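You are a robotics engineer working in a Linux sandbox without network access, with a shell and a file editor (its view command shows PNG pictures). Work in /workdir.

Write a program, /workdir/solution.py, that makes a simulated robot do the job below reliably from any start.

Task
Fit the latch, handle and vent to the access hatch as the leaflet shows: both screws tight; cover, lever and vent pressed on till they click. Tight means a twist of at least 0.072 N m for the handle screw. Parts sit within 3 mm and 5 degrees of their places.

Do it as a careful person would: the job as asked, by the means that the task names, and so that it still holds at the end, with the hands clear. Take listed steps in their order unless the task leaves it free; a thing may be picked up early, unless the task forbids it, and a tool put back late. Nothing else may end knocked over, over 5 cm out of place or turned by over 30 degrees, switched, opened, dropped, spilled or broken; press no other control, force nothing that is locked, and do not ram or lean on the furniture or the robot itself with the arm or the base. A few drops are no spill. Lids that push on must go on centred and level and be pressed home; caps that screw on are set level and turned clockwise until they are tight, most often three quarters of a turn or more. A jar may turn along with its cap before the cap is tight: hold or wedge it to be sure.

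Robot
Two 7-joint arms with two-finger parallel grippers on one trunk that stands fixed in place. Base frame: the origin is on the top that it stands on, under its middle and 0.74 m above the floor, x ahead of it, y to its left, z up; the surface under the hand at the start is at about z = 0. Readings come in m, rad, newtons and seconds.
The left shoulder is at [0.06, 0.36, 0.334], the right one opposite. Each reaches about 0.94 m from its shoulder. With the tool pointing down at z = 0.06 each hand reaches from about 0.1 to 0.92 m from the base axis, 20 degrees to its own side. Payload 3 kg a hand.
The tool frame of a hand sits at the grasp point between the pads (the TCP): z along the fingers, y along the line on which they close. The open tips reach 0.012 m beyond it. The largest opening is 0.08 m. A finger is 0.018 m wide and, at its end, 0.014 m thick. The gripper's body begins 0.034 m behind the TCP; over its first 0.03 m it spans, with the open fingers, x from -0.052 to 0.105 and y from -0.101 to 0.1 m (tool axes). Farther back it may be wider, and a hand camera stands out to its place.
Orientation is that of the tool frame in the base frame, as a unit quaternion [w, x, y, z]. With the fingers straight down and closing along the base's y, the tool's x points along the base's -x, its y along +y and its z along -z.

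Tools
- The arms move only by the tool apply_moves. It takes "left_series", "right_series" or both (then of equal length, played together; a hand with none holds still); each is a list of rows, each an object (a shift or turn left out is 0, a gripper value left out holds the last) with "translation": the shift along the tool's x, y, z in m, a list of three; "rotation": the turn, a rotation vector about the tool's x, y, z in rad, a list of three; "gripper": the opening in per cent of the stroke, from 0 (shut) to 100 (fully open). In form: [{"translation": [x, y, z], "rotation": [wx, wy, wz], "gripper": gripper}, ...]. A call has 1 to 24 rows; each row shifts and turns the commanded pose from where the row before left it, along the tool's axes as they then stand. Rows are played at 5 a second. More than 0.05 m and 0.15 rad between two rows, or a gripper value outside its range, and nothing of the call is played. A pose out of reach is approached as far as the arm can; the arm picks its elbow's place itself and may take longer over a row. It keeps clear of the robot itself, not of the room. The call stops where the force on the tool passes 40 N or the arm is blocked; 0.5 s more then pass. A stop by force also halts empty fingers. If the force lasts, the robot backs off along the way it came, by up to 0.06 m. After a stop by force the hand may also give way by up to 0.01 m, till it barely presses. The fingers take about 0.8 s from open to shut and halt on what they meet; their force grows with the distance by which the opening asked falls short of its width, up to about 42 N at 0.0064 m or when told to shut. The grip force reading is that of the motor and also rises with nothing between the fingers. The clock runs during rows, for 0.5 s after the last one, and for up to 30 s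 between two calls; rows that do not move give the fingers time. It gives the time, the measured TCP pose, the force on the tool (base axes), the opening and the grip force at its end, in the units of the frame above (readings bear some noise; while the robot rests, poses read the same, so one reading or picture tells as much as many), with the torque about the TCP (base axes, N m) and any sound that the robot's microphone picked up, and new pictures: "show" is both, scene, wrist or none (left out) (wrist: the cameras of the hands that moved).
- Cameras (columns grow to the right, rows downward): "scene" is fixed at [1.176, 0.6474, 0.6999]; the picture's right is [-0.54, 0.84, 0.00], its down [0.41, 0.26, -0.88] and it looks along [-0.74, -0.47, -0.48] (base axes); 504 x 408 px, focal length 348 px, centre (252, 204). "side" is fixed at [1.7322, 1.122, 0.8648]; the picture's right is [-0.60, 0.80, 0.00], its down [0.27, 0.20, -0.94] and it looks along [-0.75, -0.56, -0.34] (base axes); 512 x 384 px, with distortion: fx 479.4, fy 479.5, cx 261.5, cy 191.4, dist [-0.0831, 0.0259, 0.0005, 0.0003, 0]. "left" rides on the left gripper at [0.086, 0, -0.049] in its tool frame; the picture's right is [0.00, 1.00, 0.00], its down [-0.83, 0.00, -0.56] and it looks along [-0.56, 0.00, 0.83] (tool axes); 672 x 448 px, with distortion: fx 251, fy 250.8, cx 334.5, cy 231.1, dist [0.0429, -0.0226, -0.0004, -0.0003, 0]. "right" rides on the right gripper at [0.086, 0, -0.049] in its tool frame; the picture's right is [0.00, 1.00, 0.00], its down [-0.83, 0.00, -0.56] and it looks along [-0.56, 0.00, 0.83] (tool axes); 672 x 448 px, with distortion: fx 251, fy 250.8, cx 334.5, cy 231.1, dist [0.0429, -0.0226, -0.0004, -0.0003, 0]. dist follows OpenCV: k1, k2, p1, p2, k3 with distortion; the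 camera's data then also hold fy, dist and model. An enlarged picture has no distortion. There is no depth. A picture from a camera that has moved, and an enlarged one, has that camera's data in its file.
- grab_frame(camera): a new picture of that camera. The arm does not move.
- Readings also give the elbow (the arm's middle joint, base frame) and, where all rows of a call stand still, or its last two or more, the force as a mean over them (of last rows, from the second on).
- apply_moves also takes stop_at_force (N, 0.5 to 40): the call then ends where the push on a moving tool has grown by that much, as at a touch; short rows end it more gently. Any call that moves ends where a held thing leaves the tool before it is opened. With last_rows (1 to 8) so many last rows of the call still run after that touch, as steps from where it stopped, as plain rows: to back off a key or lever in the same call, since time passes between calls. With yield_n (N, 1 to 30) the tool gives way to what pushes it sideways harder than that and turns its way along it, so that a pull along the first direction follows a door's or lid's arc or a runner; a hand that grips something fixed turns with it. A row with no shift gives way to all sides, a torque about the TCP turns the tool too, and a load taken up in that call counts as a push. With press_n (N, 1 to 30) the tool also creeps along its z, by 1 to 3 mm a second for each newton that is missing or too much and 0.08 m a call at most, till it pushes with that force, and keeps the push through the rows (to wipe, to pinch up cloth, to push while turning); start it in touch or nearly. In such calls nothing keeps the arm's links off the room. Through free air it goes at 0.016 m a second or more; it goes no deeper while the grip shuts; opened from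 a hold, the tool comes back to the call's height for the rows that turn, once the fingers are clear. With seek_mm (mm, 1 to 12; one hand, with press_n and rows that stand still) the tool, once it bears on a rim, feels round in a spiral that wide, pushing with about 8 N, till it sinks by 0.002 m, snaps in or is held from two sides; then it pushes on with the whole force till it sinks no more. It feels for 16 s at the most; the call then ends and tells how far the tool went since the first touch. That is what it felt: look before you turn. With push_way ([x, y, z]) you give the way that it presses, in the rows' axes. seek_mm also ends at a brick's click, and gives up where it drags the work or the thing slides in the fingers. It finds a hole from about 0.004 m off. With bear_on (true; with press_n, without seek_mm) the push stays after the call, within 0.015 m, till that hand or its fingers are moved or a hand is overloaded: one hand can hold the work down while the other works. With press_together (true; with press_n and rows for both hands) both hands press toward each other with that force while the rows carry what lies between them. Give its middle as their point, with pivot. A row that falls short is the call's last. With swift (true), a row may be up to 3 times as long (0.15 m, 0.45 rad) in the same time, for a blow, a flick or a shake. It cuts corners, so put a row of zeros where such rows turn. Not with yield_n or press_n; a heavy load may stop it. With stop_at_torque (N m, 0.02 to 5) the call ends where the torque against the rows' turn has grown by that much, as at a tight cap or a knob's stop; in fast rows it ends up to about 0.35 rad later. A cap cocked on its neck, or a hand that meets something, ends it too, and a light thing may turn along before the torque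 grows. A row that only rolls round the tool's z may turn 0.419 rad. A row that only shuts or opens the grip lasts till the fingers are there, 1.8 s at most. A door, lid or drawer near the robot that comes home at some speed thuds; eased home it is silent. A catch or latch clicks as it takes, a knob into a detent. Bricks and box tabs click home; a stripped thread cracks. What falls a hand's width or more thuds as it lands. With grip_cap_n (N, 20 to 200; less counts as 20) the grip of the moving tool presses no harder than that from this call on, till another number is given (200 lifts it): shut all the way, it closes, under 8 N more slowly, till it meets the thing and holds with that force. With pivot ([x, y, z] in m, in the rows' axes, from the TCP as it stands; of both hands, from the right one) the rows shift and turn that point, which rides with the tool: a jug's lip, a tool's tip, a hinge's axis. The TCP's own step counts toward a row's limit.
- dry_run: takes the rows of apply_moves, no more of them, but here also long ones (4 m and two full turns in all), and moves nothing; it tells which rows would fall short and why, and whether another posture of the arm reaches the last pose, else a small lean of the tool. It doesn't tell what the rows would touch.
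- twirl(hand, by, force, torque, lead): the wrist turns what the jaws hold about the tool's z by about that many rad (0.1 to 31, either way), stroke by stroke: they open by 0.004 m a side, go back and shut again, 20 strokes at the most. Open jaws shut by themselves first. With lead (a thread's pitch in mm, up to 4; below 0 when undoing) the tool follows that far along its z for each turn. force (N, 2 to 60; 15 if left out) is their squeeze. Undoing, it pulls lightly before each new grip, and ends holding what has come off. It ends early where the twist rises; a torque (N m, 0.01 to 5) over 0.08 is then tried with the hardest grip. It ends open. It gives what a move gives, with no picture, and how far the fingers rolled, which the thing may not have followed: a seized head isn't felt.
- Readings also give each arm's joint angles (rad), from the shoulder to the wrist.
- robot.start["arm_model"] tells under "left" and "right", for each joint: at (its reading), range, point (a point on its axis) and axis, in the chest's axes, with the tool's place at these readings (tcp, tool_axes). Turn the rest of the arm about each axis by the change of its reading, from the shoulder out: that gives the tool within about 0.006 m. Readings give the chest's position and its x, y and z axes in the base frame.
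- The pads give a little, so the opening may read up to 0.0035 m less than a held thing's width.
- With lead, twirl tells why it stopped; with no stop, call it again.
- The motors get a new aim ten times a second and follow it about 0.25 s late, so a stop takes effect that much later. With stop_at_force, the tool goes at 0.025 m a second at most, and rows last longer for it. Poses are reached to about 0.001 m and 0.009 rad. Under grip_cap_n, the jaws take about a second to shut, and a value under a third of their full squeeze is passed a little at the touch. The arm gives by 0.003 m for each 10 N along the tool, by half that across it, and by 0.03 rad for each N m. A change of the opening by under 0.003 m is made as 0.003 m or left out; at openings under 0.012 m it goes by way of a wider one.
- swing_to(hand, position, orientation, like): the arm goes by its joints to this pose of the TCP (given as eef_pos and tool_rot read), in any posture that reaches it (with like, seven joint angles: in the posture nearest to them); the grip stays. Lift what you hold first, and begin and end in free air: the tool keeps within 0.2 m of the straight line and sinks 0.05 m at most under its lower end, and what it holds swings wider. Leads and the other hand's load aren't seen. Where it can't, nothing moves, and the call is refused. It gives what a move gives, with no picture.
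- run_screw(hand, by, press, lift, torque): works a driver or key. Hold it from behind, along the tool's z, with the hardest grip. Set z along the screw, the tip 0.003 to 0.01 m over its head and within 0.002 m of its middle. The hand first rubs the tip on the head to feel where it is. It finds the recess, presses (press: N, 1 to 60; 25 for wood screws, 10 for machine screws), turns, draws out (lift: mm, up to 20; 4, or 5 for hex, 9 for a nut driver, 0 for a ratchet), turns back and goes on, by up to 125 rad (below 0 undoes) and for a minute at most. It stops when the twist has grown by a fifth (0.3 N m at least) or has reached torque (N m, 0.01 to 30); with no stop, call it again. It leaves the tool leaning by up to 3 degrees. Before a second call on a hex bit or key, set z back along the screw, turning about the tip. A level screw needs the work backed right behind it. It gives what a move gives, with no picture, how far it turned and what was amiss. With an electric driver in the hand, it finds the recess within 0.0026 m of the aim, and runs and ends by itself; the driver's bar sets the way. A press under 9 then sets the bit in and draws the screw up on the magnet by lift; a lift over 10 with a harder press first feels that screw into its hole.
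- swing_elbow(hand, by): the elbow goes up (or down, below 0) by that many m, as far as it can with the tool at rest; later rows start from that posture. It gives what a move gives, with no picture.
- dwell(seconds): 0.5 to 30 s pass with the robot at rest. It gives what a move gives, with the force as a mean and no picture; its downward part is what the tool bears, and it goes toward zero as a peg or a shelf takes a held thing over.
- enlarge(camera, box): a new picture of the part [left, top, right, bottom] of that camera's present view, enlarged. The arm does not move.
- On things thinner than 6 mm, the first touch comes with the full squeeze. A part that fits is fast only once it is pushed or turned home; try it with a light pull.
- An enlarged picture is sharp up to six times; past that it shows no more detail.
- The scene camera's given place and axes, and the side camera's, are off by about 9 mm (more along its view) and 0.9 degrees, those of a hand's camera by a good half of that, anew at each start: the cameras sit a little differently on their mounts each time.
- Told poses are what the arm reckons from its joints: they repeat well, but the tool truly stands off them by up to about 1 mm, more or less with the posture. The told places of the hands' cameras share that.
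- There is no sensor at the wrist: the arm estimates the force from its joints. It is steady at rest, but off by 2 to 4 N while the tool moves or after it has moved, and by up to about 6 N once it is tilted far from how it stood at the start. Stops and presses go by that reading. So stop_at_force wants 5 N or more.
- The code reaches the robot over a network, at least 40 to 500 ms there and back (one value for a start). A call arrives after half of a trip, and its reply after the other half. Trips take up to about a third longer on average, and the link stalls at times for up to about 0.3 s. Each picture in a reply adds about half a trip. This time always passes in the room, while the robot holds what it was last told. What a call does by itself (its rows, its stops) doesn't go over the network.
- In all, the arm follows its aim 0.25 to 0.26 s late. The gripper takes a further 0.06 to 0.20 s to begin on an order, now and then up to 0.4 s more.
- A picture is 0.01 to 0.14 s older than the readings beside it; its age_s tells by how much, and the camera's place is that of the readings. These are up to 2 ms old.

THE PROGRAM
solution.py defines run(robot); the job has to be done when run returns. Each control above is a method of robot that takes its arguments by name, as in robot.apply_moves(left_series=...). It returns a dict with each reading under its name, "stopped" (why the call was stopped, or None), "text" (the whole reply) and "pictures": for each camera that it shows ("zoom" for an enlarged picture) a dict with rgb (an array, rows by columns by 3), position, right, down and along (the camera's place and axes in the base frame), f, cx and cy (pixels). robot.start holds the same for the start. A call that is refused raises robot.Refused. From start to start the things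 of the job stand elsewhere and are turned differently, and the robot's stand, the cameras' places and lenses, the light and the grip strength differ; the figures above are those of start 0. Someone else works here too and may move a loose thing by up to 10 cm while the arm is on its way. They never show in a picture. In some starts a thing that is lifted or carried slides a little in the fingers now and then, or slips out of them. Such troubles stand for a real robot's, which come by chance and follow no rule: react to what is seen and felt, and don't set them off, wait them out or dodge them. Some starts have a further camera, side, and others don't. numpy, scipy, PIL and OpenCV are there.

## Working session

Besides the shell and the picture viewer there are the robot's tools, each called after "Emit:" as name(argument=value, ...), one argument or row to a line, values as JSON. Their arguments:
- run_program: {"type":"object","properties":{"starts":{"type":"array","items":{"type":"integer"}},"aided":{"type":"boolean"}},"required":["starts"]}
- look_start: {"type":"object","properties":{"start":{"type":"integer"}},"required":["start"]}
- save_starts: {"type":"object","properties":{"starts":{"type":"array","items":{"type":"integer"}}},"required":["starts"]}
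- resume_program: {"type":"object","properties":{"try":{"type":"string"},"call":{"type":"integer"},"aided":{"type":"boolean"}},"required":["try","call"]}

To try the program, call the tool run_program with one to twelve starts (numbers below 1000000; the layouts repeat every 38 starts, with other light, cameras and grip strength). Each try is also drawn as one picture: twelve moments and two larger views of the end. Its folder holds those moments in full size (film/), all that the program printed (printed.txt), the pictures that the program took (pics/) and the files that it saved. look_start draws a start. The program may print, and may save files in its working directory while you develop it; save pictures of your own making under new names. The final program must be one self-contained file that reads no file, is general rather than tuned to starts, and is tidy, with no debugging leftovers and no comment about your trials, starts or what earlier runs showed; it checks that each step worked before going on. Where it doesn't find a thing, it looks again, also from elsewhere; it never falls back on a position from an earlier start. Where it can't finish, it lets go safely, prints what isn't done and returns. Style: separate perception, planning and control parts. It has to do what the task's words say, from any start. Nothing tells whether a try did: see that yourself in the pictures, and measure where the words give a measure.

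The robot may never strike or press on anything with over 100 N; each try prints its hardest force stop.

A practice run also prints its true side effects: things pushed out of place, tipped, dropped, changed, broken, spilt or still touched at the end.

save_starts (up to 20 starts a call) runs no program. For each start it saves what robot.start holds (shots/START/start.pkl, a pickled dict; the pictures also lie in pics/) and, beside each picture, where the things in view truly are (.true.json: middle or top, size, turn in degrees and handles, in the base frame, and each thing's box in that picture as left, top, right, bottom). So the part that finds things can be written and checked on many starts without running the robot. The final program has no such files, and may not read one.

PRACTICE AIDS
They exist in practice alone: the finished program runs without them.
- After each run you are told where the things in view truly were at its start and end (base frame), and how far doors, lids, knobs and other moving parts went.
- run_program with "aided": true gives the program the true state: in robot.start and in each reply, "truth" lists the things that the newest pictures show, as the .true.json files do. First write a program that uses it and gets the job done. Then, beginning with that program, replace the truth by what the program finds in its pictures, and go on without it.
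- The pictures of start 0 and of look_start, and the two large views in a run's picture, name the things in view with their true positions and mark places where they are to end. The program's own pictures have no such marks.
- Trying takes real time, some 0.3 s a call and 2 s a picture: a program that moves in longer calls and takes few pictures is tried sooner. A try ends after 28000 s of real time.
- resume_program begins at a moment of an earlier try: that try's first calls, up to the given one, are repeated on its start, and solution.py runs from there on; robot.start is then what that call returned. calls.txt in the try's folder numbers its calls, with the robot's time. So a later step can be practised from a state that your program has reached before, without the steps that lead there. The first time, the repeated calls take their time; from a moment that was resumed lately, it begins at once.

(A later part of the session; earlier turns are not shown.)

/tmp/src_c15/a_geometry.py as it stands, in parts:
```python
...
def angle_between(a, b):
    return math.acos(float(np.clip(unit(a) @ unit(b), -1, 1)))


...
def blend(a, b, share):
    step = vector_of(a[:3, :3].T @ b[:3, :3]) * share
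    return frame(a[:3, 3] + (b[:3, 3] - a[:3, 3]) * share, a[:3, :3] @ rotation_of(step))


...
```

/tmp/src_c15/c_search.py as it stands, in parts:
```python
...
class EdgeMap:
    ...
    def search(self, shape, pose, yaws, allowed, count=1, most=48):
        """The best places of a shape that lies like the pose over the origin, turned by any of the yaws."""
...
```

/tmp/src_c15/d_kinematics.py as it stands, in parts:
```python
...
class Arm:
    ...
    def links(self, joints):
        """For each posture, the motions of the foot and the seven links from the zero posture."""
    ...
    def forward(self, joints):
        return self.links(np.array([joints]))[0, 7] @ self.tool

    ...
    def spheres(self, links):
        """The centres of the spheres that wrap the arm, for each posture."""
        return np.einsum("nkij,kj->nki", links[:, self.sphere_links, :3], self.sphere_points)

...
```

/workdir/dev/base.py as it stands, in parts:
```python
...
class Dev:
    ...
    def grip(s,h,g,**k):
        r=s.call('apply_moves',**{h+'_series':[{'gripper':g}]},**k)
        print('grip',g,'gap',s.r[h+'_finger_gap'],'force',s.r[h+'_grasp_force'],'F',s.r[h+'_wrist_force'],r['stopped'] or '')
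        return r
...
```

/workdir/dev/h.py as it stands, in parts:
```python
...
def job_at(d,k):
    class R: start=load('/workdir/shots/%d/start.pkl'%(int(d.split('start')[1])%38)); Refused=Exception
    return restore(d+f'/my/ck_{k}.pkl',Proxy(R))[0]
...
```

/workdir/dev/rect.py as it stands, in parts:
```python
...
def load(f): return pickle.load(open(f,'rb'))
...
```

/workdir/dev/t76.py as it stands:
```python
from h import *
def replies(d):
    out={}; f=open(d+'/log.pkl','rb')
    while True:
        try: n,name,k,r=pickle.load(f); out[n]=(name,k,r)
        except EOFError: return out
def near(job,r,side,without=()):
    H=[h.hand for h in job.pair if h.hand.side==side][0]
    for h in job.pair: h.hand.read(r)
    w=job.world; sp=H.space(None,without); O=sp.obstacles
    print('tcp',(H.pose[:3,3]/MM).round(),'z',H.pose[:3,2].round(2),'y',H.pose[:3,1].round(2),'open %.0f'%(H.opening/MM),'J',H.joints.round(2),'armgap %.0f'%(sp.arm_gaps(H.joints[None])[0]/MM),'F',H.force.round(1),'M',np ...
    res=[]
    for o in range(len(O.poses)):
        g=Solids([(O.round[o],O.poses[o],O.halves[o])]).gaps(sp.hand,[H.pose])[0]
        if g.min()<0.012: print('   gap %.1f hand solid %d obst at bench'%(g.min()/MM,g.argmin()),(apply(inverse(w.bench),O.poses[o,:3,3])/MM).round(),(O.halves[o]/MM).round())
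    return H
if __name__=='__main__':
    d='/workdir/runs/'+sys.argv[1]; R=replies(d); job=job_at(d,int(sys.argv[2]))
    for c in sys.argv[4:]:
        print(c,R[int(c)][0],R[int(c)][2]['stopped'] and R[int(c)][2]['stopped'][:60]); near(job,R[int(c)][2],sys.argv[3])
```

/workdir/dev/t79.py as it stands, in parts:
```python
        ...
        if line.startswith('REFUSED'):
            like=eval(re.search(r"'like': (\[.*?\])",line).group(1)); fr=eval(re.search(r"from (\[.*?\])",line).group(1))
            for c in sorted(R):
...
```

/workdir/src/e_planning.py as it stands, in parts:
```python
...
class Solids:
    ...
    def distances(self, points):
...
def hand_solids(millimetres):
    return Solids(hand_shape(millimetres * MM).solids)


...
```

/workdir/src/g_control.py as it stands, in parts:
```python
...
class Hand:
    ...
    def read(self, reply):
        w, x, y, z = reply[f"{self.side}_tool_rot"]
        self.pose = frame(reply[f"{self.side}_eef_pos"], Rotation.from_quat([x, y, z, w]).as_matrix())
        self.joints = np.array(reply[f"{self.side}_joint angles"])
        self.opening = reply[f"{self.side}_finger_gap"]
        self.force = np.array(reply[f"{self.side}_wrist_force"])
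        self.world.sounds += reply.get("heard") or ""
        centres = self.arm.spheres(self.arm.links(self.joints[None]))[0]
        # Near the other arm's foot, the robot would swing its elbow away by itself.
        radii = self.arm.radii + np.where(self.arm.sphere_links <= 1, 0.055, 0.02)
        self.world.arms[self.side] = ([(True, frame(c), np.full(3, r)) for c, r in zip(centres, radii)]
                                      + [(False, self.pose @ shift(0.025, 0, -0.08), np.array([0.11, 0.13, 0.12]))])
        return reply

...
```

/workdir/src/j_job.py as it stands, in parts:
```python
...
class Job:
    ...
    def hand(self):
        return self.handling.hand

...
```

```bash
cd /workdir; grep -c -E "leant" runs/037_*/log.txt; echo; awk '/^STEP 9/,/^STEP 10/' runs/037_start224/log.txt | cut -c1-260 | head -40
```

```text
runs/037_start216/log.txt:0
runs/037_start217/log.txt:0
runs/037_start218/log.txt:0
runs/037_start220/log.txt:0
runs/037_start222/log.txt:0
runs/037_start223/log.txt:0
runs/037_start224/log.txt:0
runs/037_start225/log.txt:0

STEP 9 fit the lever real 1035
  #354 t673 136 confirm lever s0.71 sh1.00 d [-0.5 0.3 1.4][-0.6 0.4 0.4]
  #354 t673 TAKE lever lean 22 open 21  tcp [35.3 -6.5 36.8]
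  #356 t688 137 glance lever s0.63 sh1.00 d [0.5 0.2 0.8][0.0 0.0 -0.1]
  #363 t702 138 measure_load lever s0.82 sh0.97 d [-0.4 1.0 0.9][1.3 0.3 0.8]
  #363 t702 139 measure_load lever s0.82 sh0.97 d [-1.1 0.1 -2.8][0.1 0.0 0.0]
  #363 t702 gap 13.8
REFUSED swing_to {'hand': '', 'position': [0.567, 0.09, 0.145], 'orientation': [0.06, 0.945, 0.259, -0.189], 'like': [-0.701, 1.118, 1.301, 1.904, -0.773, 1.195, -1.698]} from [-0.335, -0.298, 0.503, 2.52, -2.459, -0.555, 0.075] [0.3966, 0.2001, 0.2727] it fou
REFUSED swing_to {'hand': '', 'position': [0.607, 0.099, 0.203], 'orientation': [0.159, 0.907, 0.276, 0.275], 'like': [-0.518, 0.41, 0.902, 2.212, -1.616, 0.32, -0.811]} from [-0.335, -0.298, 0.503, 2.52, -2.459, -0.555, 0.075] [0.3966, 0.2001, 0.2727] it foun
REFUSED swing_to {'hand': '', 'position': [0.567, 0.09, 0.145], 'orientation': [0.06, 0.945, 0.259, -0.189], 'like': [-0.701, 1.118, 1.301, 1.904, -0.773, 1.195, -1.698]} from [1.155, 0.517, -0.915, 1.95, -2.143, -0.326, 0.159] [0.6068, 0.0996, 0.2034] it foun
  #366 t713 REPLY row 9 (left hand): the force on the tool passed its limit at  z 75.1 F [2.0 -1.0 -4.4]
Trouble while trying to fit the lever: the arm did not get to where it was sent.
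  #371 t722 140 locate_hatch hatch s0.88 sh0.53 d [-9.6 1.9 0.0][0.0 -0.0 -1.3]
  #374 t734 141 measure_load lever s0.44 sh0.93 d [2.9 0.8 -0.5][1.6 -2.1 0.1]
  #374 t734 142 measure_load lever s0.43 sh0.95 d [1.0 -0.2 2.9][-1.5 -0.3 -0.6]
  #374 t734 143 measure_load lever s0.50 sh1.00 d [-5.5 1.3 -5.9][2.3 4.2 2.8]
  #376 t737 144 measure_load lever s0.44 sh0.93 d [1.1 0.2 -1.0][-0.7 0.9 0.4]
  #376 t737 145 measure_load lever s0.38 sh0.86 d [2.9 -0.5 4.8][0.8 0.2 0.3]
  #376 t737 146 measure_load lever s0.56 sh0.96 d [-7.6 -3.9 -11.2][-3.1 17.5 -5.9]
  #378 t739 147 measure_load lever s0.46 sh0.98 d [0.3 -0.4 0.5][-1.3 -0.0 1.0]
  #378 t739 148 measure_load lever s0.61 sh1.00 d [1.2 -0.0 2.0][1.2 0.3 -0.6]
  #378 t739 149 measure_load lever s0.66 sh1.00 d [9.7 -0.5 1.6][-1.3 -6.3 -0.3]
  #382 t746 REPLY row 2 (left hand): touch as was asked; the commanded pose no  z 103.1 F [-0.5 0.6 0.5]
  #384 t748 REPLY row 3 (left hand): touch as was asked; the commanded pose no  z 102.7 F [-0.2 -0.2 -0.7]
  #384 t748 LETGO lever lean 38 F [-0.2 -0.2 -0.7] at [63.3 90.1 93.7][-29.5 110.2 -110.4]
  #391 t759 150 confirm lever s0.30 sh1.00 d [-0.3 0.5 -0.2][-2.5 -0.5 -3.8]
  #401 t784 151 confirm lever s0.62 sh1.00 d [-0.1 -0.6 -0.7][0.6 -0.7 0.1]
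  #405 t790 152 confirm lever s0.52 sh0.92 d [-3.1 -1.0 -0.7][-2.5 -1.0 -0.1]
  #409 t801 153 confirm lever s0.42 sh0.95 d [1.9 -2.1 -0.6][-3.7 -3.7 -0.8]
  #413 t808 154 locate_hatch hatch s0.89 sh0.76 d [0.1 -0.3 0.0][0.0 0.0 0.1]
  #442 t865 155 confirm lever s0.70 sh1.00 d [-0.4 -0.1 -2.4][0.7 1.4 -0.1]
  #446 t871 156 confirm lever s0.33 sh1.00 d [2.1 -0.9 2.2][-5.6 -8.1 -0.5]
  #450 t877 157 confirm lever s0.41 sh1.00 d [-1.0 -1.8 -2.0][-2.6 -1.1 -0.1]
  #454 t890 158 confirm lever s0.43 sh0.91 d [-1.2 -0.0 -1.9][-2.2 -5.1 0.4]
  #454 t890 TAKE lever lean 46 open 28  tcp [0.0 -6.7 10.4]
  #457 t899 159 glance lever s0.76 sh0.66 d [0.6 0.0 1.0][0.0 0.0 0.0]
  #462 t906 160 measure_load lever s0.66 sh0.45 d [-0.4 0.1 -0.1][-0.4 -1.1 0.1]
  #462 t906 161 measure_load lever s0.67 sh0.45 d [1.1 0.0 -1.4][0.5 0.0 0.6]
  #462 t906 162 measure_load lever s0.69 sh0.43 d [-1.2 0.1 0.3][-0.1 -1.3 0.5]
  #462 t906 gap 17.2
```

```bash
cd /workdir; awk '/^STEP 6/,/^GAVE/' runs/037_start217/log.txt | cut -c1-230 | head -110
```

```text
STEP 6 fit the second screw real 949
  #418 t773 119 confirm screw s0.74 sh1.00 d [1.6 -0.6 0.1][0.1 -0.0 -9.2]
  #418 t773 TAKE second screw lean 7 open 17  tcp [9.5 -0.0 1.7]
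REFUSED swing_to {'hand': '', 'position': [0.235, 0.275, 0.085], 'orientation': [0.051, -0.486, 0.872, 0.029], 'like': [0.918, 0.086, -0.166, 2.841, 2.736, -0.259, -0.978]} from [0.916, -0.091, -0.215, 2.852, 2.796, -0.421, -1.107
REFUSED swing_to {'hand': '', 'position': [0.236, 0.278, 0.107], 'orientation': [0.054, -0.485, 0.872, 0.03], 'like': [0.917, -0.003, -0.191, 2.847, 2.766, -0.34, -1.042]} from [0.916, -0.091, -0.215, 2.852, 2.796, -0.421, -1.107]
  #421 t795 REPLY  left hand out of reach, approached as far as the arm can: row 4 (row 4: the arm would meet the robot's body; short by 0.004 m and 0.0 rad) z 120.0 F [-2.0 -0.2 -0.8]
Trouble while trying to fit the second screw: the arm did not get to where it was sent.
  #425 t804 120 locate_hatch hatch s0.90 sh0.82 d [-0.1 -0.2 0.0][0.0 -0.0 -0.1]
  #429 t813 121 confirm screw s0.73 sh1.00 d [-0.1 0.2 0.1][0.1 -0.1 0.1]
  #429 t813 TAKE second screw lean 16 open 17  tcp [9.5 -0.0 0.8]
REFUSED swing_to {'hand': '', 'position': [0.235, 0.275, 0.095], 'orientation': [-0.12, -0.483, 0.865, -0.067], 'like': [-1.124, 0.449, 1.436, 2.809, 2.645, -0.38, -1.338]} from [-0.686, 0.194, 1.442, 2.861, 2.489, -0.321, -3.339]
REFUSED swing_to {'hand': '', 'position': [0.231, 0.269, 0.09], 'orientation': [-0.041, 0.139, 0.988, -0.054], 'like': [-0.905, 0.321, 1.439, 2.835, 2.567, -0.35, -2.338]} from [-0.686, 0.194, 1.442, 2.861, 2.489, -0.321, -3.339] 
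  #430 t827 REPLY  left hand out of reach, approached as far as the arm can: row 7 (row 7: the arm would meet the robot's body; short by 0.0 m and 0.07 rad) z 90.1 F [-0.2 -1.6 1.1]
Trouble while trying to fit the second screw: the arm did not get to where it was sent.
  #434 t837 122 locate_hatch hatch s0.88 sh0.83 d [-0.1 0.1 0.0][0.0 -0.0 -0.1]
  #458 t879 123 review screw s0.65 sh1.00 d [0.1 -0.0 -0.0][0.0 -0.0 3.4]
  #458 t879 124 review cover s0.78 sh1.00 d [0.6 0.0 0.2][0.2 -0.0 0.1]
  #458 t879 125 review lever s0.78 sh1.00 d [-0.2 -0.2 -0.1][0.0 -0.1 -0.1]
  #458 t879 126 review vent s0.89 sh1.00 d [0.1 0.1 0.0][-0.1 0.0 0.6]
  #463 t894 127 confirm screw s0.80 sh1.00 d [0.0 0.0 -0.0][0.3 -0.2 0.9]
  #463 t894 TAKE second screw lean 15 open 24 nudged tcp [9.5 0.0 0.8]
  #465 t915 128 glance screw s0.82 sh1.00 d [-0.3 0.0 0.1][0.0 -0.0 0.6]
  #467 t922 REPLY row 20 (left hand): touch as was asked; the commanded pose n  z 14.1 F [0.4 0.4 0.7]
  #470 t927 129 measure_load screw s0.90 sh0.62 d [2.2 1.8 0.6][-12.6 0.4 -4.0]
  #470 t927 130 measure_load screw s0.90 sh0.62 d [4.5 -0.0 2.9][0.1 47.6 0.3]
  #470 t927 gap 7.8
REFUSED swing_to {'hand': '', 'position': [0.32, 0.255, 0.138], 'orientation': [0.068, 0.933, 0.35, 0.038], 'like': [-1.247, -0.237, 1.351, 2.736, -2.339, -0.45, 0.102]} from [0.412, 0.175, -0.398, 2.793, -2.531, -0.457, 0.215] [0
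REFUSED swing_to {'hand': '', 'position': [0.515, 0.193, 0.141], 'orientation': [-0.013, 0.917, 0.395, 0.051], 'like': [-0.899, 0.442, 1.216, 2.428, -0.863, 0.676, -1.338]} from [-1.257, -0.251, 1.354, 2.742, -2.307, -0.461, 0.065
REFUSED swing_to {'hand': '', 'position': [0.498, 0.187, 0.178], 'orientation': [0.133, 0.895, 0.362, 0.225], 'like': [-1.078, 0.095, 1.285, 2.585, -1.585, 0.108, -0.636]} from [-1.257, -0.251, 1.354, 2.742, -2.307, -0.461, 0.065]
REFUSED swing_to {'hand': '', 'position': [0.515, 0.193, 0.141], 'orientation': [-0.013, 0.917, 0.395, 0.051], 'like': [-0.899, 0.442, 1.216, 2.428, -0.863, 0.676, -1.338]} from [-1.573, -0.333, 1.745, 2.461, -1.838, -0.276, -0.17
  #476 t945 131 measure_load screw s0.86 sh0.66 d [2.9 0.4 0.0][3.4 -0.1 0.6]
  #476 t945 132 measure_load screw s0.87 sh0.68 d [4.9 0.1 3.0][-0.5 51.5 -0.6]
  #478 t949 LETGO second screw lean 16 F [-1.5 1.0 -1.5] at [49.5 57.2 60.6][-86.8 -46.2 -97.1]
  #486 t960 133 confirm screw s0.69 sh1.00 d [-2.5 1.5 -0.1][0.1 -0.1 -4.1]
  #486 t960 134 confirm screw s0.60 sh0.92 d [-2.1 0.6 -3.1][3.3 -1.4 -2.2]
  #486 t960 TAKE second screw lean 46 open 17  tcp [8.7 0.0 5.6]
  #489 t967 135 glance screw s0.85 sh1.00 d [0.2 0.5 -0.9][0.0 -0.0 0.8]
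  #494 t976 136 measure_load screw s0.88 sh0.68 d [3.5 0.6 -0.0][3.2 -0.2 -1.3]
  #494 t976 137 measure_load screw s0.88 sh0.68 d [5.4 0.0 0.3][-0.0 48.0 0.0]
  #494 t976 gap 7.8
  #497 t983 138 measure_load screw s0.30 sh0.59 d [3.0 -0.2 0.1][0.1 -2.4 -0.1]
  #497 t983 139 measure_load screw s0.30 sh0.54 d [3.0 -0.1 0.9][0.6 26.5 0.2]
Trouble while trying to fit the second screw: the second screw does not sit in the fingers as it should.
  #498 t985 REPLY stopped (left hand): the held thing left the tool; the comma  z 136.0 F [-0.7 0.7 -2.2]
Trouble while trying to fit the second screw: the screw slipped out of the fingers.
  #503 t993 140 locate_hatch hatch s0.92 sh0.79 d [0.2 -0.5 0.0][0.0 -0.0 0.1]
  #528 t1036 141 review screw s0.39 sh0.79 d [0.5 0.5 0.0][0.0 0.1 0.0]
  #528 t1036 142 review cover s0.79 sh1.00 d [0.6 0.1 0.2][0.2 -0.0 0.1]
  #528 t1036 143 review lever s0.78 sh0.99 d [-0.3 -0.0 -0.0][0.0 -0.0 -0.1]
  #528 t1036 144 review vent s0.90 sh1.00 d [0.1 0.2 0.1][-0.1 0.1 2.5]
  #532 t1042 145 refit_hatch plate s0.82 sh0.65 d [-0.2 0.3 -0.0][0.0 -0.0 0.0]
  #532 t1042 146 inspect screw s0.28 sh0.85 d [0.1 0.2 11.6][-3.6 -1.5 0.0]
  #532 t1042 147 inspect screw s0.33 sh0.85 d [-2.4 2.6 7.0][-15.6 -12.3 -1.4]
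  #532 t1042 148 inspect hole s0.95 sh1.00 d [0.3 0.3 0.1][-0.0 0.0 -0.0]
  #532 t1042 149 inspect screw s0.78 sh0.47 d [-0.1 0.7 -4.0][1.3 -0.1 0.0]
  #542 t1065 150 locate_hatch hatch s0.93 sh0.80 d [-0.1 -0.1 0.0][0.0 0.0 -0.1]
  #571 t1119 151 confirm screw s0.29 sh0.97 d [-1.0 1.3 0.1][-0.1 0.0 -4.7]
  #571 t1119 152 confirm screw s0.37 sh0.68 d [-2.4 2.3 -1.6][3.3 6.5 -5.4]
  #576 t1127 153 confirm screw s0.76 sh1.00 d [-1.2 2.4 0.0][0.0 -0.0 -8.9]
  #576 t1127 MAKEWAY second screw False
Trouble while trying to fit the second screw: the hand can't get at the second screw.
  #580 t1140 154 locate_hatch hatch s0.90 sh0.84 d [0.4 -0.2 0.0][-0.0 0.0 0.0]
  #580 t1140 REST left None
  #598 t1175 CALIB right [-0.2 2.7 13.2][-0.0 0.3 -0.4]
  #604 t1185 155 take_driver driver s0.79 sh0.88 d [-0.4 1.0 -0.3][-0.3 0.0 80.4]
  #604 t1185 TAKE driver lean 0 open 62  tcp [0.0 0.0 195.0]
  #607 t1190 156 glance driver s0.85 sh0.92 d [-0.5 0.1 -0.7][-0.0 0.0 -0.4]
  #612 t1201 157 measure_load driver s0.81 sh0.88 d [-1.7 -0.1 -0.5][0.0 -0.5 -0.1]
  #612 t1201 158 measure_load driver s0.75 sh0.90 d [-1.8 0.0 -0.4][-0.0 -1.0 0.1]
  #612 t1201 gap 42.1
  #612 t1201 REST right driver
  #620 t1217 159 confirm screw s0.75 sh1.00 d [-0.1 0.1 0.0][-0.1 0.2 0.0]
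  #620 t1217 MAKEWAY second screw False
Trouble while trying to fit the second screw: the hand can't get at the second screw.
  #624 t1229 160 locate_hatch hatch s0.91 sh0.82 d [0.2 0.6 -0.0][-0.0 -0.0 -0.1]
  #648 t1269 161 review screw s0.56 sh1.00 d [0.6 0.2 -0.0][0.0 -0.0 -4.7]
  #648 t1269 162 review cover s0.80 sh1.00 d [0.4 0.1 0.1][-0.1 0.1 0.0]
  #648 t1269 163 review lever s0.74 sh1.00 d [-0.2 0.2 -0.1][0.0 -0.1 -0.1]
  #648 t1269 164 review vent s0.89 sh1.00 d [-0.0 0.2 0.0][0.0 0.0 -0.3]
  #648 t1269 REST left None
  #650 t1274 165 measure_load driver s0.79 sh0.88 d [0.2 0.1 -0.2][-0.1 0.1 -0.3]
  #650 t1274 166 measure_load driver s0.71 sh0.90 d [-1.5 0.1 -0.8][-0.0 -0.9 -0.1]
  #654 t1283 167 measure_load driver s0.80 sh0.88 d [-0.3 -0.1 0.1][0.1 -0.1 0.2]
  #654 t1283 168 measure_load driver s0.74 sh0.90 d [-1.9 0.0 -0.3][-0.0 -1.1 0.1]
  #656 t1289 LETGO driver lean 1 F [-0.4 0.0 -3.0] at [-254.7 -38.5 6.1][0.1 -0.2 -0.1]
  #664 t1300 169 confirm screw s0.74 sh1.00 d [0.1 -0.2 0.1][-0.1 0.2 0.0]
  #664 t1300 MAKEWAY second screw False
Trouble while trying to fit the second screw: the hand can't get at the second screw.
  #668 t1312 170 locate_hatch hatch s0.84 sh0.84 d [-0.0 -0.7 0.0][0.0 0.0 0.1]
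  #668 t1312 REST right None
  #674 t1326 171 take_driver driver s0.88 sh0.88 d [-0.0 0.2 0.3][0.0 0.3 79.2]
  #674 t1326 TAKE driver lean 0 open 62  tcp [0.0 0.0 195.0]
  #677 t1330 172 glance driver s0.90 sh0.90 d [-0.3 -0.2 -0.4][0.0 0.0 0.8]
  #682 t1341 173 measure_load driver s0.90 sh0.90 d [-0.6 -0.2 -0.3][0.2 -0.1 0.5]
  #682 t1341 174 measure_load driver s0.90 sh0.90 d [-0.0 -0.0 -2.9][0.0 0.1 -0.0]
  #682 t1341 gap 42.1
  #682 t1341 REST left driver
  #692 t1364 175 confirm screw s0.76 sh1.00 d [-0.5 0.1 0.0][-0.1 0.2 0.0]
  #692 t1364 MAKEWAY second screw False
Trouble while trying to fit the second screw: the hand can't get at the second screw.
  #696 t1376 176 locate_hatch hatch s0.78 sh0.82 d [-0.2 0.6 0.0][-0.0 0.0 -0.1]
  #722 t1418 177 review screw s0.64 sh1.00 d [-0.7 0.8 0.0][0.0 -0.0 -2.0]
  #722 t1418 178 review cover s0.67 sh1.00 d [0.1 -0.8 0.1][-0.1 -0.3 -0.0]
  #722 t1418 179 review lever s0.68 sh1.00 d [-0.7 -0.7 -0.2][-0.0 0.1 -0.2]
  #722 t1418 180 review vent s0.82 sh1.00 d [-0.4 -0.5 0.0][0.0 -0.1 -0.1]
  #722 t1418 REST right None
  #725 t1425 181 measure_load driver s0.91 sh0.90 d [0.1 0.2 0.1][-0.1 0.1 -0.3]
  #725 t1425 182 measure_load driver s0.83 sh0.91 d [-1.6 0.1 -0.8][-0.0 -0.8 -0.3]
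  #727 t1430 183 measure_load driver s0.89 sh0.90 d [-0.1 0.0 0.1][-0.0 0.0 -0.0]
  #727 t1430 184 measure_load driver s0.82 sh0.91 d [-1.5 0.1 -1.0][-0.0 -0.8 -0.1]
```

```bash
cd /workdir/dev; cat > t80.py <<'E'
from t76 import *
import re,glob
rows=[]
for d in sorted(glob.glob('/workdir/runs/03[4-7]_*')):
    if not os.path.exists(d+'/log.pkl'): continue
    R=replies(d); ks=sorted(R); prev={}
    states=[]
    for c in ks:
        nm,k,r=R[c]
        if nm=='swing_to' and k['hand'] in prev:
            p=prev[k['hand']]; rows.append((d[-3:],c,k['hand'],True,p[0],np.array(k['like']),p[1],p[2],np.array(r[k['hand']+'_joint angles'])))
        for s in ('left','right'):
            if s+'_joint angles' in r: prev[s]=(np.array(r[s+'_joint angles']),r[s+'_finger_gap'],r[s+'_grasp_force']); states.append((c,s,*prev[s]))
    for line in open(d+'/log.txt'):
        if line.startswith('REFUSED swing'):
            like=eval(re.search(r"'like': (\[.*?\])",line).group(1)); fr=eval(re.search(r"from (\[.*?\])",line).group(1))
            hit=[s for s in states if np.allclose(s[2],fr,atol=1.1e-3)]
            if hit: c,s,J,gap,F=hit[-1]; rows.append((d[-3:],c,s,False,J,np.array(like),gap,F,None))
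pickle.dump(rows,open('/tmp/swings.pkl','wb'))
import collections
C=collections.Counter((r[2],r[7]>8,r[4][5]<0,r[5][5]<0,r[3]) for r in rows)
for k in sorted(C): print('side,holding,from flipped,to flipped,accepted',k,C[k])
dev=[np.abs(r[8]-r[5]).max() for r in rows if r[3]]
print('deviation from like',np.percentile(dev,[50,90,99,99.9,100]).round(2),(np.array(dev)>0.3).sum(),len(dev))
E
python3 t80.py
```

```text
side,holding,from flipped,to flipped,accepted ('left', False, np.False_, np.False_, False) 16
side,holding,from flipped,to flipped,accepted ('left', False, np.False_, np.False_, True) 3277
side,holding,from flipped,to flipped,accepted ('left', False, np.False_, np.True_, False) 9
side,holding,from flipped,to flipped,accepted ('left', False, np.False_, np.True_, True) 96
side,holding,from flipped,to flipped,accepted ('left', False, np.True_, np.False_, True) 67
side,holding,from flipped,to flipped,accepted ('left', False, np.True_, np.True_, False) 39
side,holding,from flipped,to flipped,accepted ('left', False, np.True_, np.True_, True) 141
side,holding,from flipped,to flipped,accepted ('left', True, np.False_, np.False_, False) 4
side,holding,from flipped,to flipped,accepted ('left', True, np.False_, np.False_, True) 556
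side,holding,from flipped,to flipped,accepted ('left', True, np.False_, np.True_, False) 2
side,holding,from flipped,to flipped,accepted ('left', True, np.False_, np.True_, True) 2
side,holding,from flipped,to flipped,accepted ('left', True, np.True_, np.False_, False) 106
side,holding,from flipped,to flipped,accepted ('left', True, np.True_, np.False_, True) 13
side,holding,from flipped,to flipped,accepted ('left', True, np.True_, np.True_, False) 7
side,holding,from flipped,to flipped,accepted ('left', True, np.True_, np.True_, True) 27
side,holding,from flipped,to flipped,accepted ('right', False, np.False_, np.False_, False) 23
side,holding,from flipped,to flipped,accepted ('right', False, np.False_, np.False_, True) 833
side,holding,from flipped,to flipped,accepted ('right', True, np.False_, np.False_, False) 2
side,holding,from flipped,to flipped,accepted ('right', True, np.False_, np.False_, True) 206
deviation from like [0.02 0.08 0.27 0.53 1.4 ] 22 5218
```

```bash
cd /workdir/dev; cat > t81.py <<'E'
from t76 import *
rows=pickle.load(open('/tmp/swings.pkl','rb'))
job=job_at('/workdir/runs/037_start224',2); A={h.hand.side:h.hand for h in job.pair}
def feats(r):
    arm=A[r[2]].arm; a,b=r[4],r[5]; s=np.linspace(0,1,21); J=a+s[:,None]*(b-a); links=arm.links(J); T=links[:,7]@arm.tool
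    B=np.array([blend(T[0],T[-1],x) for x in s])
    dz=max(angle_between(t[:3,2],u[:3,2]) for t,u in zip(T,B))/DEG
    up=T[:,2,:3]; upB=B[:,2,:3]
    dup=max(angle_between(t,u) for t,u in zip(up,upB))/DEG
    lean=np.arccos(-T[:,2,2].clip(-1,1))/DEG
    dev=np.linalg.norm(T[:,:3,3]-B[:,:3,3],axis=1).max()/MM
    c=arm.spheres(links); outer=arm.sphere_links>=5; foot=arm.sphere_links<=1; lower=arm.sphere_links<=2
    own=(np.linalg.norm(c[:,outer,None]-c[:,None,foot],axis=-1)-arm.radii[outer,None]-arm.radii[foot]).min((1,2))/MM
    it=(c[:,lower]-T[:,None,:3,3])@T[:,:3,:3]; hand=(hand_solids(round(r[6]/MM)).distances(it).min(-1)-arm.radii[lower]).min(1)/MM
    return dict(dz=dz,dup=dup,over=lean.max()-max(lean[0],lean[-1]),upturn=max(angle_between(u,up[0]) for u in up)/DEG-angle_between(up[0],up[-1])/DEG,dev=dev,sink=(min(T[0,2,3],T[-1,2,3])-T[:,2,3].min())/MM,own=own.min(),ownend=own[-1],hand=hand.min(),handend=hand[-1],j4=b[3])
if __name__=='__main__':
    H=[(r,feats(r)) for r in rows if r[7]>8]
    for key in ('dz','dup','over','upturn','dev','sink'):
        print(key,'accepted',np.percentile([f[key] for r,f in H if r[3]],[50,90,99,99.7,100]).round(0),'refused',np.percentile([f[key] for r,f in H if not r[3]],[0,5,10,25,50,100]).round(0))
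    E=[(r,feats(r)) for r in rows if r[7]<=8 and r[2]=='left' and (not r[3] or r[5][3]>2.6)]
    for key in ('own','ownend','hand','handend','dev'):
        print(key,'accepted',np.percentile([f[key] for r,f in E if r[3]],[0,1,5,10,25,50]).round(0),'refused',np.percentile([f[key] for r,f in E if not r[3]],[0,25,50,75,90,100]).round(0))
    pickle.dump((H,E),open('/tmp/feats.pkl','wb'))
E
python3 t81.py
```

```text
dz accepted [ 1.  7. 15. 20. 35.] refused [ 1.  4.  5.  6. 13. 46.]
dup accepted [ 1.  6. 17. 21. 35.] refused [ 1.  3.  4.  6. 14. 87.]
over accepted [ 0.  1.  6.  8. 24.] refused [ 0.  0.  0.  0.  3. 27.]
upturn accepted [ 0.  1.  7.  9. 26.] refused [ 0.  0.  0.  0.  0. 81.]
dev accepted [ 12.  44. 100. 122. 157.] refused [  3.  18.  23.  29.  75. 309.]
sink accepted [ 0.  4. 24. 30. 39.] refused [  0.   0.   0.   0.   0. 186.]
own accepted [ 0.  9. 19. 25. 42. 91.] refused [  4.   8.   9.  50. 177. 252.]
ownend accepted [  4.  18.  24.  33.  59. 104.] refused [  4.   8.   9.  51. 177. 275.]
hand accepted [ -2.   2.   9.  20.  47. 115.] refused [  0.   3.   4.  15.  58. 194.]
handend accepted [  1.   6.  19.  28.  67. 133.] refused [  1.   4.  10.  15.  58. 196.]
dev accepted [ 0.  0.  0.  1.  5. 19.] refused [  0.   1.   6.  33. 113. 135.]
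```

```bash
cd /workdir/dev; cat > t82.py <<'E'
from t81 import *
H,E=pickle.load(open('/tmp/feats.pkl','rb'))
def line(r,f): return '%s %s %3d gap%2.0f %s -> %s '%('ok ' if r[3] else 'REF',r[0],r[1],r[6]/MM,' '.join('%4.1f'%x for x in r[4]),' '.join('%4.1f'%x for x in r[5]))+' '.join('%s %.0f'%(k,f[k]) for k in ('dup','dev','own','hand'))
print('holding, flipped->normal accepted')
for r,f in H:
    if r[3] and r[4][5]<0 and r[5][5]>=0: print(line(r,f))
print('refused (sample)')
S=[(r,f) for r,f in H if not r[3] and r[4][5]<0 and r[5][5]>=0]
for r,f in S[::9]: print(line(r,f))
print('other refused holding')
for r,f in H:
    if not r[3] and not (r[4][5]<0 and r[5][5]>=0): print(line(r,f))
E
python3 t82.py
```

```text
holding, flipped->normal accepted
ok  125  86 gap 7  1.8 -0.6 -1.2  2.8  2.5 -0.4 -0.5 ->  1.7 -0.2 -1.3  2.7  1.8  0.1  0.3 dup 4 dev 20 own 30 hand 19
ok  132  92 gap 7  1.4 -0.7 -0.9  2.9  1.9 -0.3  0.1 ->  1.5 -0.3 -1.1  2.8  1.4  0.1  0.6 dup 2 dev 8 own 40 hand 53
ok  133  90 gap 7  1.5 -0.6 -0.8  2.9  2.3 -0.3 -0.0 ->  1.6 -0.2 -1.1  2.7  1.7  0.2  0.6 dup 2 dev 9 own 36 hand 39
ok  133 371 gap17  0.3 -0.3 -0.1  2.7 -1.5 -0.0  1.4 -> -0.0  0.2  0.4  2.5 -0.8  0.2  1.1 dup 3 dev 21 own 91 hand 211
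ok  137 220 gap 7  1.8 -0.6 -1.2  2.9  2.3 -0.4 -0.2 ->  1.8 -0.3 -1.3  2.7  1.8  0.1  0.0 dup 2 dev 12 own 25 hand 18
ok  138 219 gap 2  1.3  0.7 -1.1  1.9 -1.7 -0.1  1.4 ->  0.8  0.5 -0.5  1.9 -0.9  0.4  0.6 dup 5 dev 17 own 253 hand 386
ok  139 250 gap 8  1.1 -0.1 -0.4  2.5  1.8 -0.1 -2.1 ->  0.3  0.5  0.1  2.0  1.3  0.1 -1.6 dup 5 dev 27 own 194 hand 248
ok  172 139 gap 8 -0.6  0.1  0.5  2.7 -1.6 -0.2 -2.2 -> -0.3  0.2  0.4  2.5 -1.1  0.2 -1.8 dup 1 dev 10 own 72 hand 158
ok  183 121 gap 7  1.8 -0.6 -1.2  2.8  2.5 -0.4 -0.4 ->  1.8 -0.2 -1.3  2.7  1.8  0.2  0.3 dup 4 dev 19 own 30 hand 20
ok  218 506 gap17  0.2 -0.1  0.3  2.9  2.0 -0.0  0.5 ->  0.2 -0.3  0.2  3.0  1.5  0.4  0.9 dup 3 dev 12 own 64 hand 70
ok  222 243 gap 8  2.2  0.5 -2.1  2.9 -2.1 -0.3 -0.6 ->  1.9  0.4 -1.6  2.7 -1.5  0.1  0.3 dup 2 dev 9 own 18 hand 45
ok  223 399 gap13 -1.7 -0.4  1.9  1.5 -2.9 -0.6  0.7 -> -1.4  0.1  1.8  2.0 -2.3  0.1  0.2 dup 4 dev 21 own 249 hand 337
ok  225 611 gap 8 -0.1  0.2  0.3  2.4 -1.8 -0.0  1.6 ->  0.2  0.4  0.0  2.3 -1.3  0.2  1.5 dup 1 dev 6 own 168 hand 263
refused (sample)
REF 125  84 gap 7  1.8 -0.6 -1.2  2.8  2.5 -0.4 -0.5 ->  1.7  0.2 -1.3  2.6  1.1  0.7  1.1 dup 19 dev 76 own 30 hand 19
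REF 127 404 gap 8  0.5  0.6 -0.3  1.9 -2.1 -0.3  1.2 ->  0.3  0.6  0.0  1.7 -1.2  0.4  0.3 dup 8 dev 33 own 272 hand 354
REF 138 101 gap 7  1.8 -0.7 -1.2  2.9  2.3 -0.4 -0.2 ->  0.7  0.1 -0.2  2.5  0.9  0.5  1.2 dup 24 dev 121 own 26 hand 18
REF 138 215 gap 2  2.2  0.3 -1.9  2.4 -2.4 -0.5  1.5 ->  0.4  0.3  0.1  2.0 -0.1  0.9 -0.6 dup 35 dev 118 own 158 hand 145
REF 139 248 gap 8  1.5 -0.6 -0.6  2.9  2.2 -0.4 -2.5 ->  0.3  0.5  0.1  2.0  1.3  0.1 -1.6 dup 14 dev 99 own 41 hand 47
REF 174  86 gap 7 -1.1 -0.1  0.8  2.9 -2.2 -0.5 -2.7 -> -0.4 -0.0  0.5  2.7 -1.3  0.2 -1.7 dup 5 dev 26 own 21 hand 1
REF 216 581 gap17  2.2  0.5 -1.5  2.7  0.7 -0.1  0.1 ->  1.4  0.4 -1.0  2.3 -2.5  0.1 -3.2 dup 81 dev 90 own 106 hand 216
REF 218  90 gap 7  1.8 -0.6 -1.2  2.9  2.4 -0.4 -0.4 ->  1.5 -0.2 -1.1  2.7  1.7  0.1  0.3 dup 5 dev 23 own 26 hand 19
REF 222 107 gap 7  1.8 -0.7 -1.2  2.9  2.3 -0.4 -0.2 ->  1.2 -0.3 -0.7  2.7  1.6  0.0  0.5 dup 6 dev 30 own 28 hand 18
REF 223 386 gap13 -1.8 -0.5  2.1  1.7 -2.9 -0.6  0.8 -> -0.8  0.1  1.2  2.4 -1.6  0.3 -0.3 dup 19 dev 102 own 144 hand 267
REF 223 393 gap13 -1.3 -0.8  1.2  1.7 -2.1 -0.5  1.3 ->  0.5  0.2  0.0  2.2 -0.2  0.7 -1.3 dup 48 dev 306 own 254 hand 348
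REF 224  86 gap 7  2.0 -0.5 -1.5  2.5  2.1 -0.2 -0.1 ->  1.5  0.2 -1.1  2.5  1.1  0.7  1.1 dup 17 dev 82 own 131 hand 153
other refused holding
REF 127 396 gap 8 -1.2  0.6  1.3  2.9 -2.1  0.2  0.9 -> -1.6  0.2  1.7  2.9 -2.1 -0.1  1.1 dup 3 dev 17 own 3 hand 70
REF 127 396 gap 8 -1.2  0.6  1.3  2.9 -2.1  0.2  0.9 -> -1.4  0.4  1.5  2.9 -2.1  0.1  1.0 dup 1 dev 5 own 9 hand 81
REF 127 398 gap 8 -1.4  0.4  1.5  2.9 -2.1  0.0  1.1 -> -1.6  0.2  1.7  2.9 -2.1 -0.1  1.1 dup 1 dev 3 own 3 hand 70
REF 139 248 gap 8  1.5 -0.6 -0.6  2.9  2.2 -0.4 -2.5 ->  0.9 -0.1 -0.2  2.5  1.7 -0.1 -2.1 dup 4 dev 23 own 41 hand 47
REF 155 331 gap42 -0.7  0.5  2.1  2.1 -0.5  1.3 -1.6 -> -1.2  0.5  2.7  1.8 -0.5  2.6  0.5 dup 12 dev 27 own 230 hand 239
REF 155 333 gap42 -1.2  0.5  2.7  1.8 -0.5  2.6  0.6 -> -0.7  0.1  0.4  1.5 -0.0  2.7 -0.1 dup 22 dev 110 own 268 hand 231
REF 167 150 gap 7  2.0 -0.2 -1.7  2.5  0.9  0.4  0.3 ->  0.8  0.5 -0.7  1.9  0.7  1.2  0.5 dup 12 dev 98 own 138 hand 223
REF 174 737 gap17  0.4  0.1  0.1  2.4  0.1  0.7 -0.0 ->  1.5  0.2 -1.0  2.7 -2.6  0.6 -3.2 dup 64 dev 52 own 88 hand 172
REF 183 459 gap17  1.0  0.3 -0.5  2.3 -0.7  0.5 -2.4 -> -0.1  0.0  0.6  2.7 -2.3  0.7 -3.5 dup 10 dev 28 own 103 hand 188
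REF 216 578 gap17  2.0 -0.7 -1.6  2.8  2.4 -0.5 -0.8 ->  2.2  0.5 -1.5  2.7  0.6 -0.1  0.2 dup 14 dev 122 own 48 hand 15
REF 216 581 gap17  2.2  0.5 -1.5  2.7  0.7 -0.1  0.1 ->  1.8  0.5 -1.2  2.5 -0.9 -0.0 -1.5 dup 80 dev 29 own 106 hand 216
REF 217 469 gap 8  0.4  0.2 -0.4  2.8 -2.5 -0.5  0.2 -> -1.2 -0.2  1.4  2.7 -2.3 -0.5  0.1 dup 9 dev 42 own 64 hand 9
REF 223 382 gap14  0.3 -0.6  0.5  2.8 -2.7 -0.5 -3.3 ->  0.9 -0.8 -1.0  2.9 -2.3 -0.2 -0.4 dup 87 dev 38 own 21 hand 34
REF 223 382 gap14  0.3 -0.6  0.5  2.8 -2.7 -0.5 -3.3 ->  0.6 -0.7 -0.2  2.8 -2.5 -0.4 -1.9 dup 5 dev 7 own 54 hand 34
REF 223 383 gap13  0.4 -0.7 -0.1  2.9 -2.2 -0.4 -2.2 ->  0.9 -0.8 -1.0  2.9 -2.3 -0.2 -0.4 dup 5 dev 19 own 21 hand 49
```

```bash
cd /workdir/dev; cat > t82.py <<'E'
from t81 import *
H,E=pickle.load(open('/tmp/feats.pkl','rb'))
def line(r,f): return '%s %s %3d gap%2.0f %s -> %s '%('ok ' if r[3] else 'REF',r[0],r[1],r[6]/MM,' '.join('%4.1f'%x for x in r[4]),' '.join('%4.1f'%x for x in r[5]))+' '.join('%s %.0f'%(k,f[k]) for k in ('dev','own','ownend','hand','handend'))+' tcp %s'%(A['left'].arm.forward(r[5])[:3,3]/MM).round()
seen=set()
for r,f in E:
    key=(r[0],tuple(r[5].round(1)))
    if not r[3] and f['ownend']>=17 and key not in seen: seen.add(key); print(line(r,f))
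print('accepted, tight')
for r,f in sorted([e for e in E if e[0][3] and e[1]['ownend']>=17],key=lambda e:min(e[1]['ownend']-15,e[1]['handend']))[:14]: print(line(r,f))
E
python3 t82.py
```

```text
REF 135 121 gap80  0.7 -0.5  0.1  2.4  0.4  1.6  0.7 -> -0.6 -1.7 -0.2  2.6  0.5  2.8  0.3 dev 135 own 177 ownend 177 hand 59 handend 59 tcp [ -9. 256. 480.]
REF 155 283 gap80  0.7 -0.7 -0.0  2.6  0.4  1.5  1.0 ->  1.0 -1.2 -0.1  2.3  0.4  1.9  1.1 dev 36 own 193 ownend 241 hand 158 handend 189 tcp [ 77. 205. 600.]
REF 172 546 gap80  0.3 -0.9 -0.2  2.9 -2.5 -0.5 -1.1 ->  1.6  0.5 -1.1  2.8 -2.7 -0.5 -1.0 dev 81 own 47 ownend 47 hand 9 handend 9 tcp [200. 313.  87.]
REF 172 568 gap80  2.4 -0.8 -1.6  2.4  2.1 -0.5 -2.9 ->  0.6  0.2  0.2  2.8  2.7 -0.5 -3.2 dev 135 own 69 ownend 69 hand 1 handend 1 tcp [198. 317.  96.]
REF 172 586 gap80  1.6 -0.2 -0.5  2.5 -0.2  1.4 -0.0 ->  0.9 -1.0  0.2  1.9  0.3  2.7  1.7 dev 86 own 188 ownend 275 hand 191 handend 196 tcp [  0. 285. 644.]
REF 216 456 gap80  2.5 -0.2 -1.8  2.7  2.6 -0.5  0.4 ->  2.1 -0.6 -1.6  2.9  2.3 -0.4 -0.6 dev 14 own 39 ownend 39 hand 11 handend 11 tcp [231. 255.  89.]
REF 216 478 gap80  0.8 -0.9 -1.0  2.7 -2.3 -0.5  1.7 -> -0.4  0.3  0.3  2.8 -2.5 -0.4  0.6 dev 66 own 57 ownend 79 hand 12 handend 12 tcp [231. 255.  90.]
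REF 216 567 gap80  0.1 -0.2  0.2  2.8  0.3  0.7 -0.1 ->  2.1 -0.2 -1.2  2.8  2.7 -0.4 -1.0 dev 128 own 19 ownend 19 hand 3 handend 3 tcp [211. 232. 121.]
REF 217 420 gap79  0.9 -0.1 -0.2  2.9  2.8 -0.4 -1.1 ->  0.9  0.1 -0.2  2.8  2.7 -0.3 -1.0 dev 1 own 57 ownend 62 hand 2 handend 5 tcp [235. 275.  85.]
REF 217 420 gap79  0.9 -0.1 -0.2  2.9  2.8 -0.4 -1.1 ->  0.9 -0.0 -0.2  2.8  2.8 -0.3 -1.0 dev 0 own 57 ownend 61 hand 2 handend 5 tcp [236. 278. 107.]
REF 217 428 gap79 -0.7  0.2  1.4  2.9  2.5 -0.3 -3.3 -> -1.1  0.4  1.4  2.8  2.6 -0.4 -1.3 dev 4 own 24 ownend 33 hand 5 handend 6 tcp [235. 275.  95.]
REF 217 428 gap79 -0.7  0.2  1.4  2.9  2.5 -0.3 -3.3 -> -0.9  0.3  1.4  2.8  2.6 -0.3 -2.3 dev 1 own 24 ownend 28 hand 7 handend 12 tcp [232. 269.  90.]
accepted, tight
ok  217 419 gap79 -0.7  0.2  1.5  2.9  2.5 -0.3 -3.3 -> -0.9  0.2  1.7  2.8  2.6 -0.5 -1.5 dev 1 own 21 ownend 36 hand 1 handend 1 tcp [242. 255. 129.]
ok  218  80 gap80  2.2 -0.3 -1.4  2.8  2.5 -0.5 -2.5 ->  1.0 -0.8 -0.2  2.9  2.7 -0.5 -1.9 dev 30 own 31 ownend 51 hand 2 handend 2 tcp [263. 204. 268.]
ok  183 109 gap79  2.2 -0.3 -1.4  2.8  2.5 -0.5 -2.5 ->  1.0 -0.8 -0.2  2.9  2.7 -0.5 -1.9 dev 29 own 31 ownend 51 hand 2 handend 2 tcp [264. 204. 268.]
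ok  216  82 gap80  2.2 -0.3 -1.4  2.8  2.5 -0.5 -2.5 ->  1.0 -0.8 -0.2  2.9  2.7 -0.5 -1.9 dev 30 own 30 ownend 51 hand 2 handend 2 tcp [263. 204. 269.]
ok  217 420 gap79 -0.9  0.2  1.7  2.8  2.5 -0.5 -1.4 ->  1.0 -0.1 -0.3  2.9  2.8 -0.4 -1.1 dev 32 own 36 ownend 54 hand -2 handend 2 tcp [235. 280. 129.]
ok  132 217 gap80  1.2 -0.8 -0.5  2.9 -1.3  1.0 -1.0 -> -0.2 -0.8  0.5  2.9 -2.4 -0.5  0.6 dev 116 own 34 ownend 40 hand 2 handend 2 tcp [300. 228. 247.]
ok  135 267 gap80  1.4 -1.7 -1.5  2.9  2.3 -0.4 -3.6 ->  1.7 -1.1 -1.5  2.9  2.4 -0.4 -2.2 dev 7 own 18 ownend 18 hand 20 handend 28 tcp [240. 175. 164.]
ok  218  82 gap80  0.1 -0.9  0.5  3.0  1.2  1.4 -1.5 ->  1.4 -0.3 -0.5  2.9  2.7 -0.5 -0.6 dev 156 own 39 ownend 44 hand 3 handend 3 tcp [238. 226. 162.]
ok  216  84 gap80  0.1 -0.9  0.5  3.0  1.2  1.4 -1.5 ->  1.4 -0.3 -0.5  2.9  2.7 -0.5 -0.6 dev 156 own 39 ownend 45 hand 3 handend 3 tcp [239. 225. 162.]
ok  183 111 gap79  0.2 -0.9  0.4  3.0  1.2  1.4 -1.5 ->  1.4 -0.3 -0.5  2.9  2.6 -0.5 -0.6 dev 150 own 41 ownend 44 hand 3 handend 3 tcp [239. 226. 162.]
ok  138 482 gap80 -0.8 -0.1  1.2  2.9  0.5  0.3 -3.2 -> -0.7 -0.6  1.3  3.0  1.0  0.6 -3.6 dev 8 own 18 ownend 18 hand 135 handend 135 tcp [350. 282. 124.]
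ok  222  94 gap80 -1.1 -0.3  1.4  2.8 -2.5 -0.5  1.7 -> -0.5 -0.8  1.0  2.9 -2.1 -0.5  1.7 dev 18 own 18 ownend 18 hand 37 handend 38 tcp [273. 196. 179.]
ok  216 560 gap80 -1.4 -0.2  1.8  2.7 -2.6 -0.5 -0.9 -> -0.3 -0.7  0.7  3.0 -2.3 -0.4 -1.2 dev 35 own 19 ownend 19 hand 25 handend 25 tcp [287. 226. 189.]
ok  216 452 gap80  0.5  0.2 -0.0  2.4  0.0  0.6  0.4 ->  1.5 -0.5 -0.8  3.0  1.4 -0.3 -0.3 dev 96 own 19 ownend 19 hand 79 handend 79 tcp [368. 190. 189.]
```

```bash
cd /workdir; awk '/^STEP 6/,/^STEP 7/' runs/037_start225/log.txt | grep -v -E "review|locate_hatch|driver s0" | cut -c1-170 | head -64
```

```text
STEP 6 fit the second screw real 503
  #218 t352 75 confirm screw s0.53 sh0.93 d [-1.2 -12.2 0.0][-0.0 0.0 -175.1]
  #218 t352 76 confirm screw s0.72 sh0.53 d [-6.7 -2.8 -1.7][-3.0 -1.2 5.0]
  #218 t352 MAKEWAY second screw False
Trouble while trying to fit the second screw: the hand can't get at the second screw.
  #223 t370 REST left None
  #240 t397 CALIB right [2.7 2.6 2.5][-0.2 -0.1 0.2]
  #246 t405 TAKE driver lean 0 open 62  tcp [0.0 0.0 195.0]
  #254 t418 gap 41.9
  #254 t418 REST right driver
  #261 t437 82 confirm screw s0.63 sh0.56 d [-2.9 1.5 -1.1][6.2 2.6 -3.0]
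  #261 t437 MAKEWAY second screw False
Trouble while trying to fit the second screw: the hand can't get at the second screw.
  #291 t487 REST left None
  #299 t505 LETGO driver lean 0 F [1.7 2.9 -1.7] at [-224.7 -10.2 6.2][-0.0 0.1 -1.6]
  #307 t516 92 confirm screw s0.71 sh0.46 d [-3.6 0.9 -1.1][1.5 4.0 -5.5]
  #307 t516 MAKEWAY second screw False
Trouble while trying to fit the second screw: the hand can't get at the second screw.
  #311 t526 REST right None
  #317 t539 TAKE driver lean 1 open 62  tcp [0.0 0.0 195.0]
  #325 t551 gap 41.9
  #325 t551 REST left driver
  #331 t563 98 confirm screw s0.77 sh0.44 d [0.4 -0.2 0.7][-2.3 -0.1 2.1]
  #331 t563 MAKEWAY second screw False
Trouble while trying to fit the second screw: the hand can't get at the second screw.
  #360 t613 REST right None
  #367 t628 LETGO driver lean 0 F [1.5 -0.7 -1.4] at [-223.8 -9.2 6.0][-0.0 -0.1 -1.9]
  #376 t641 108 confirm screw s0.61 sh0.61 d [1.9 -0.3 -3.9][3.9 1.0 -1.5]
  #376 t641 MAKEWAY second screw False
Trouble while trying to fit the second screw: the hand can't get at the second screw.
  #382 t658 REST left None
  #388 t669 TAKE driver lean 0 open 62  tcp [0.0 0.0 195.0]
  #396 t682 gap 41.9
  #396 t682 REST right driver
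  #403 t697 114 confirm screw s0.66 sh0.67 d [4.9 0.6 4.9][-7.7 -1.5 1.1]
  #403 t697 MAKEWAY second screw False
Trouble while trying to fit the second screw: the hand can't get at the second screw.
  #433 t748 REST left None
  #441 t767 LETGO driver lean 0 F [0.3 1.2 -1.3] at [-225.8 -9.2 6.5][0.1 0.3 -1.9]
  #449 t776 124 confirm screw s0.72 sh0.51 d [-4.3 -3.3 1.1][2.6 -0.7 0.9]
  #449 t776 MAKEWAY second screw False
Trouble while trying to fit the second screw: the hand can't get at the second screw.
  #453 t787 REST right None
  #459 t799 TAKE driver lean 1 open 62  tcp [0.0 0.0 195.0]
  #467 t812 gap 41.9
  #467 t812 REST left driver
  #473 t823 130 confirm screw s0.70 sh0.48 d [1.1 -0.0 1.6][-1.3 -1.1 1.0]
  #473 t823 MAKEWAY second screw False
  #473 t823 PARK lever
  #477 t833 131 confirm lever s0.70 sh0.98 d [0.6 -1.4 -1.0][-8.8 -1.9 0.1]
  #477 t833 PARK lever
  #481 t842 132 confirm lever s0.63 sh0.99 d [0.1 0.2 -0.1][1.9 0.1 -0.2]
  #481 t842 PARK lever
  #485 t851 133 confirm lever s0.70 sh0.97 d [-0.0 -0.3 -0.0][-1.9 -0.3 0.2]
Trouble while trying to fit the second screw: the hand can't get at the second screw.
  #515 t900 REST right None
  #522 t915 LETGO driver lean 0 F [2.1 -0.6 -2.6] at [-224.6 -9.1 6.5][-0.0 -0.0 -1.5]
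  #531 t928 143 confirm screw s0.77 sh0.49 d [1.6 -0.1 3.0][-1.7 -0.6 2.5]
  #531 t928 MAKEWAY second screw False
  #531 t928 PARK lever
  #535 t951 144 confirm lever s0.67 sh0.92 d [-0.7 0.6 0.0][0.5 0.1 -0.1]
  #535 t951 TAKE lever lean 30 open 53  tcp [3.8 -6.5 22.4]
  #539 t964 145 glance lever s0.69 sh0.88 d [-0.3 -0.6 0.4][-0.0 -0.0 0.1]
  #544 t973 146 measure_load lever s0.68 sh0.49 d [-0.1 -0.4 0.5][0.7 -2.6 0.1]
```

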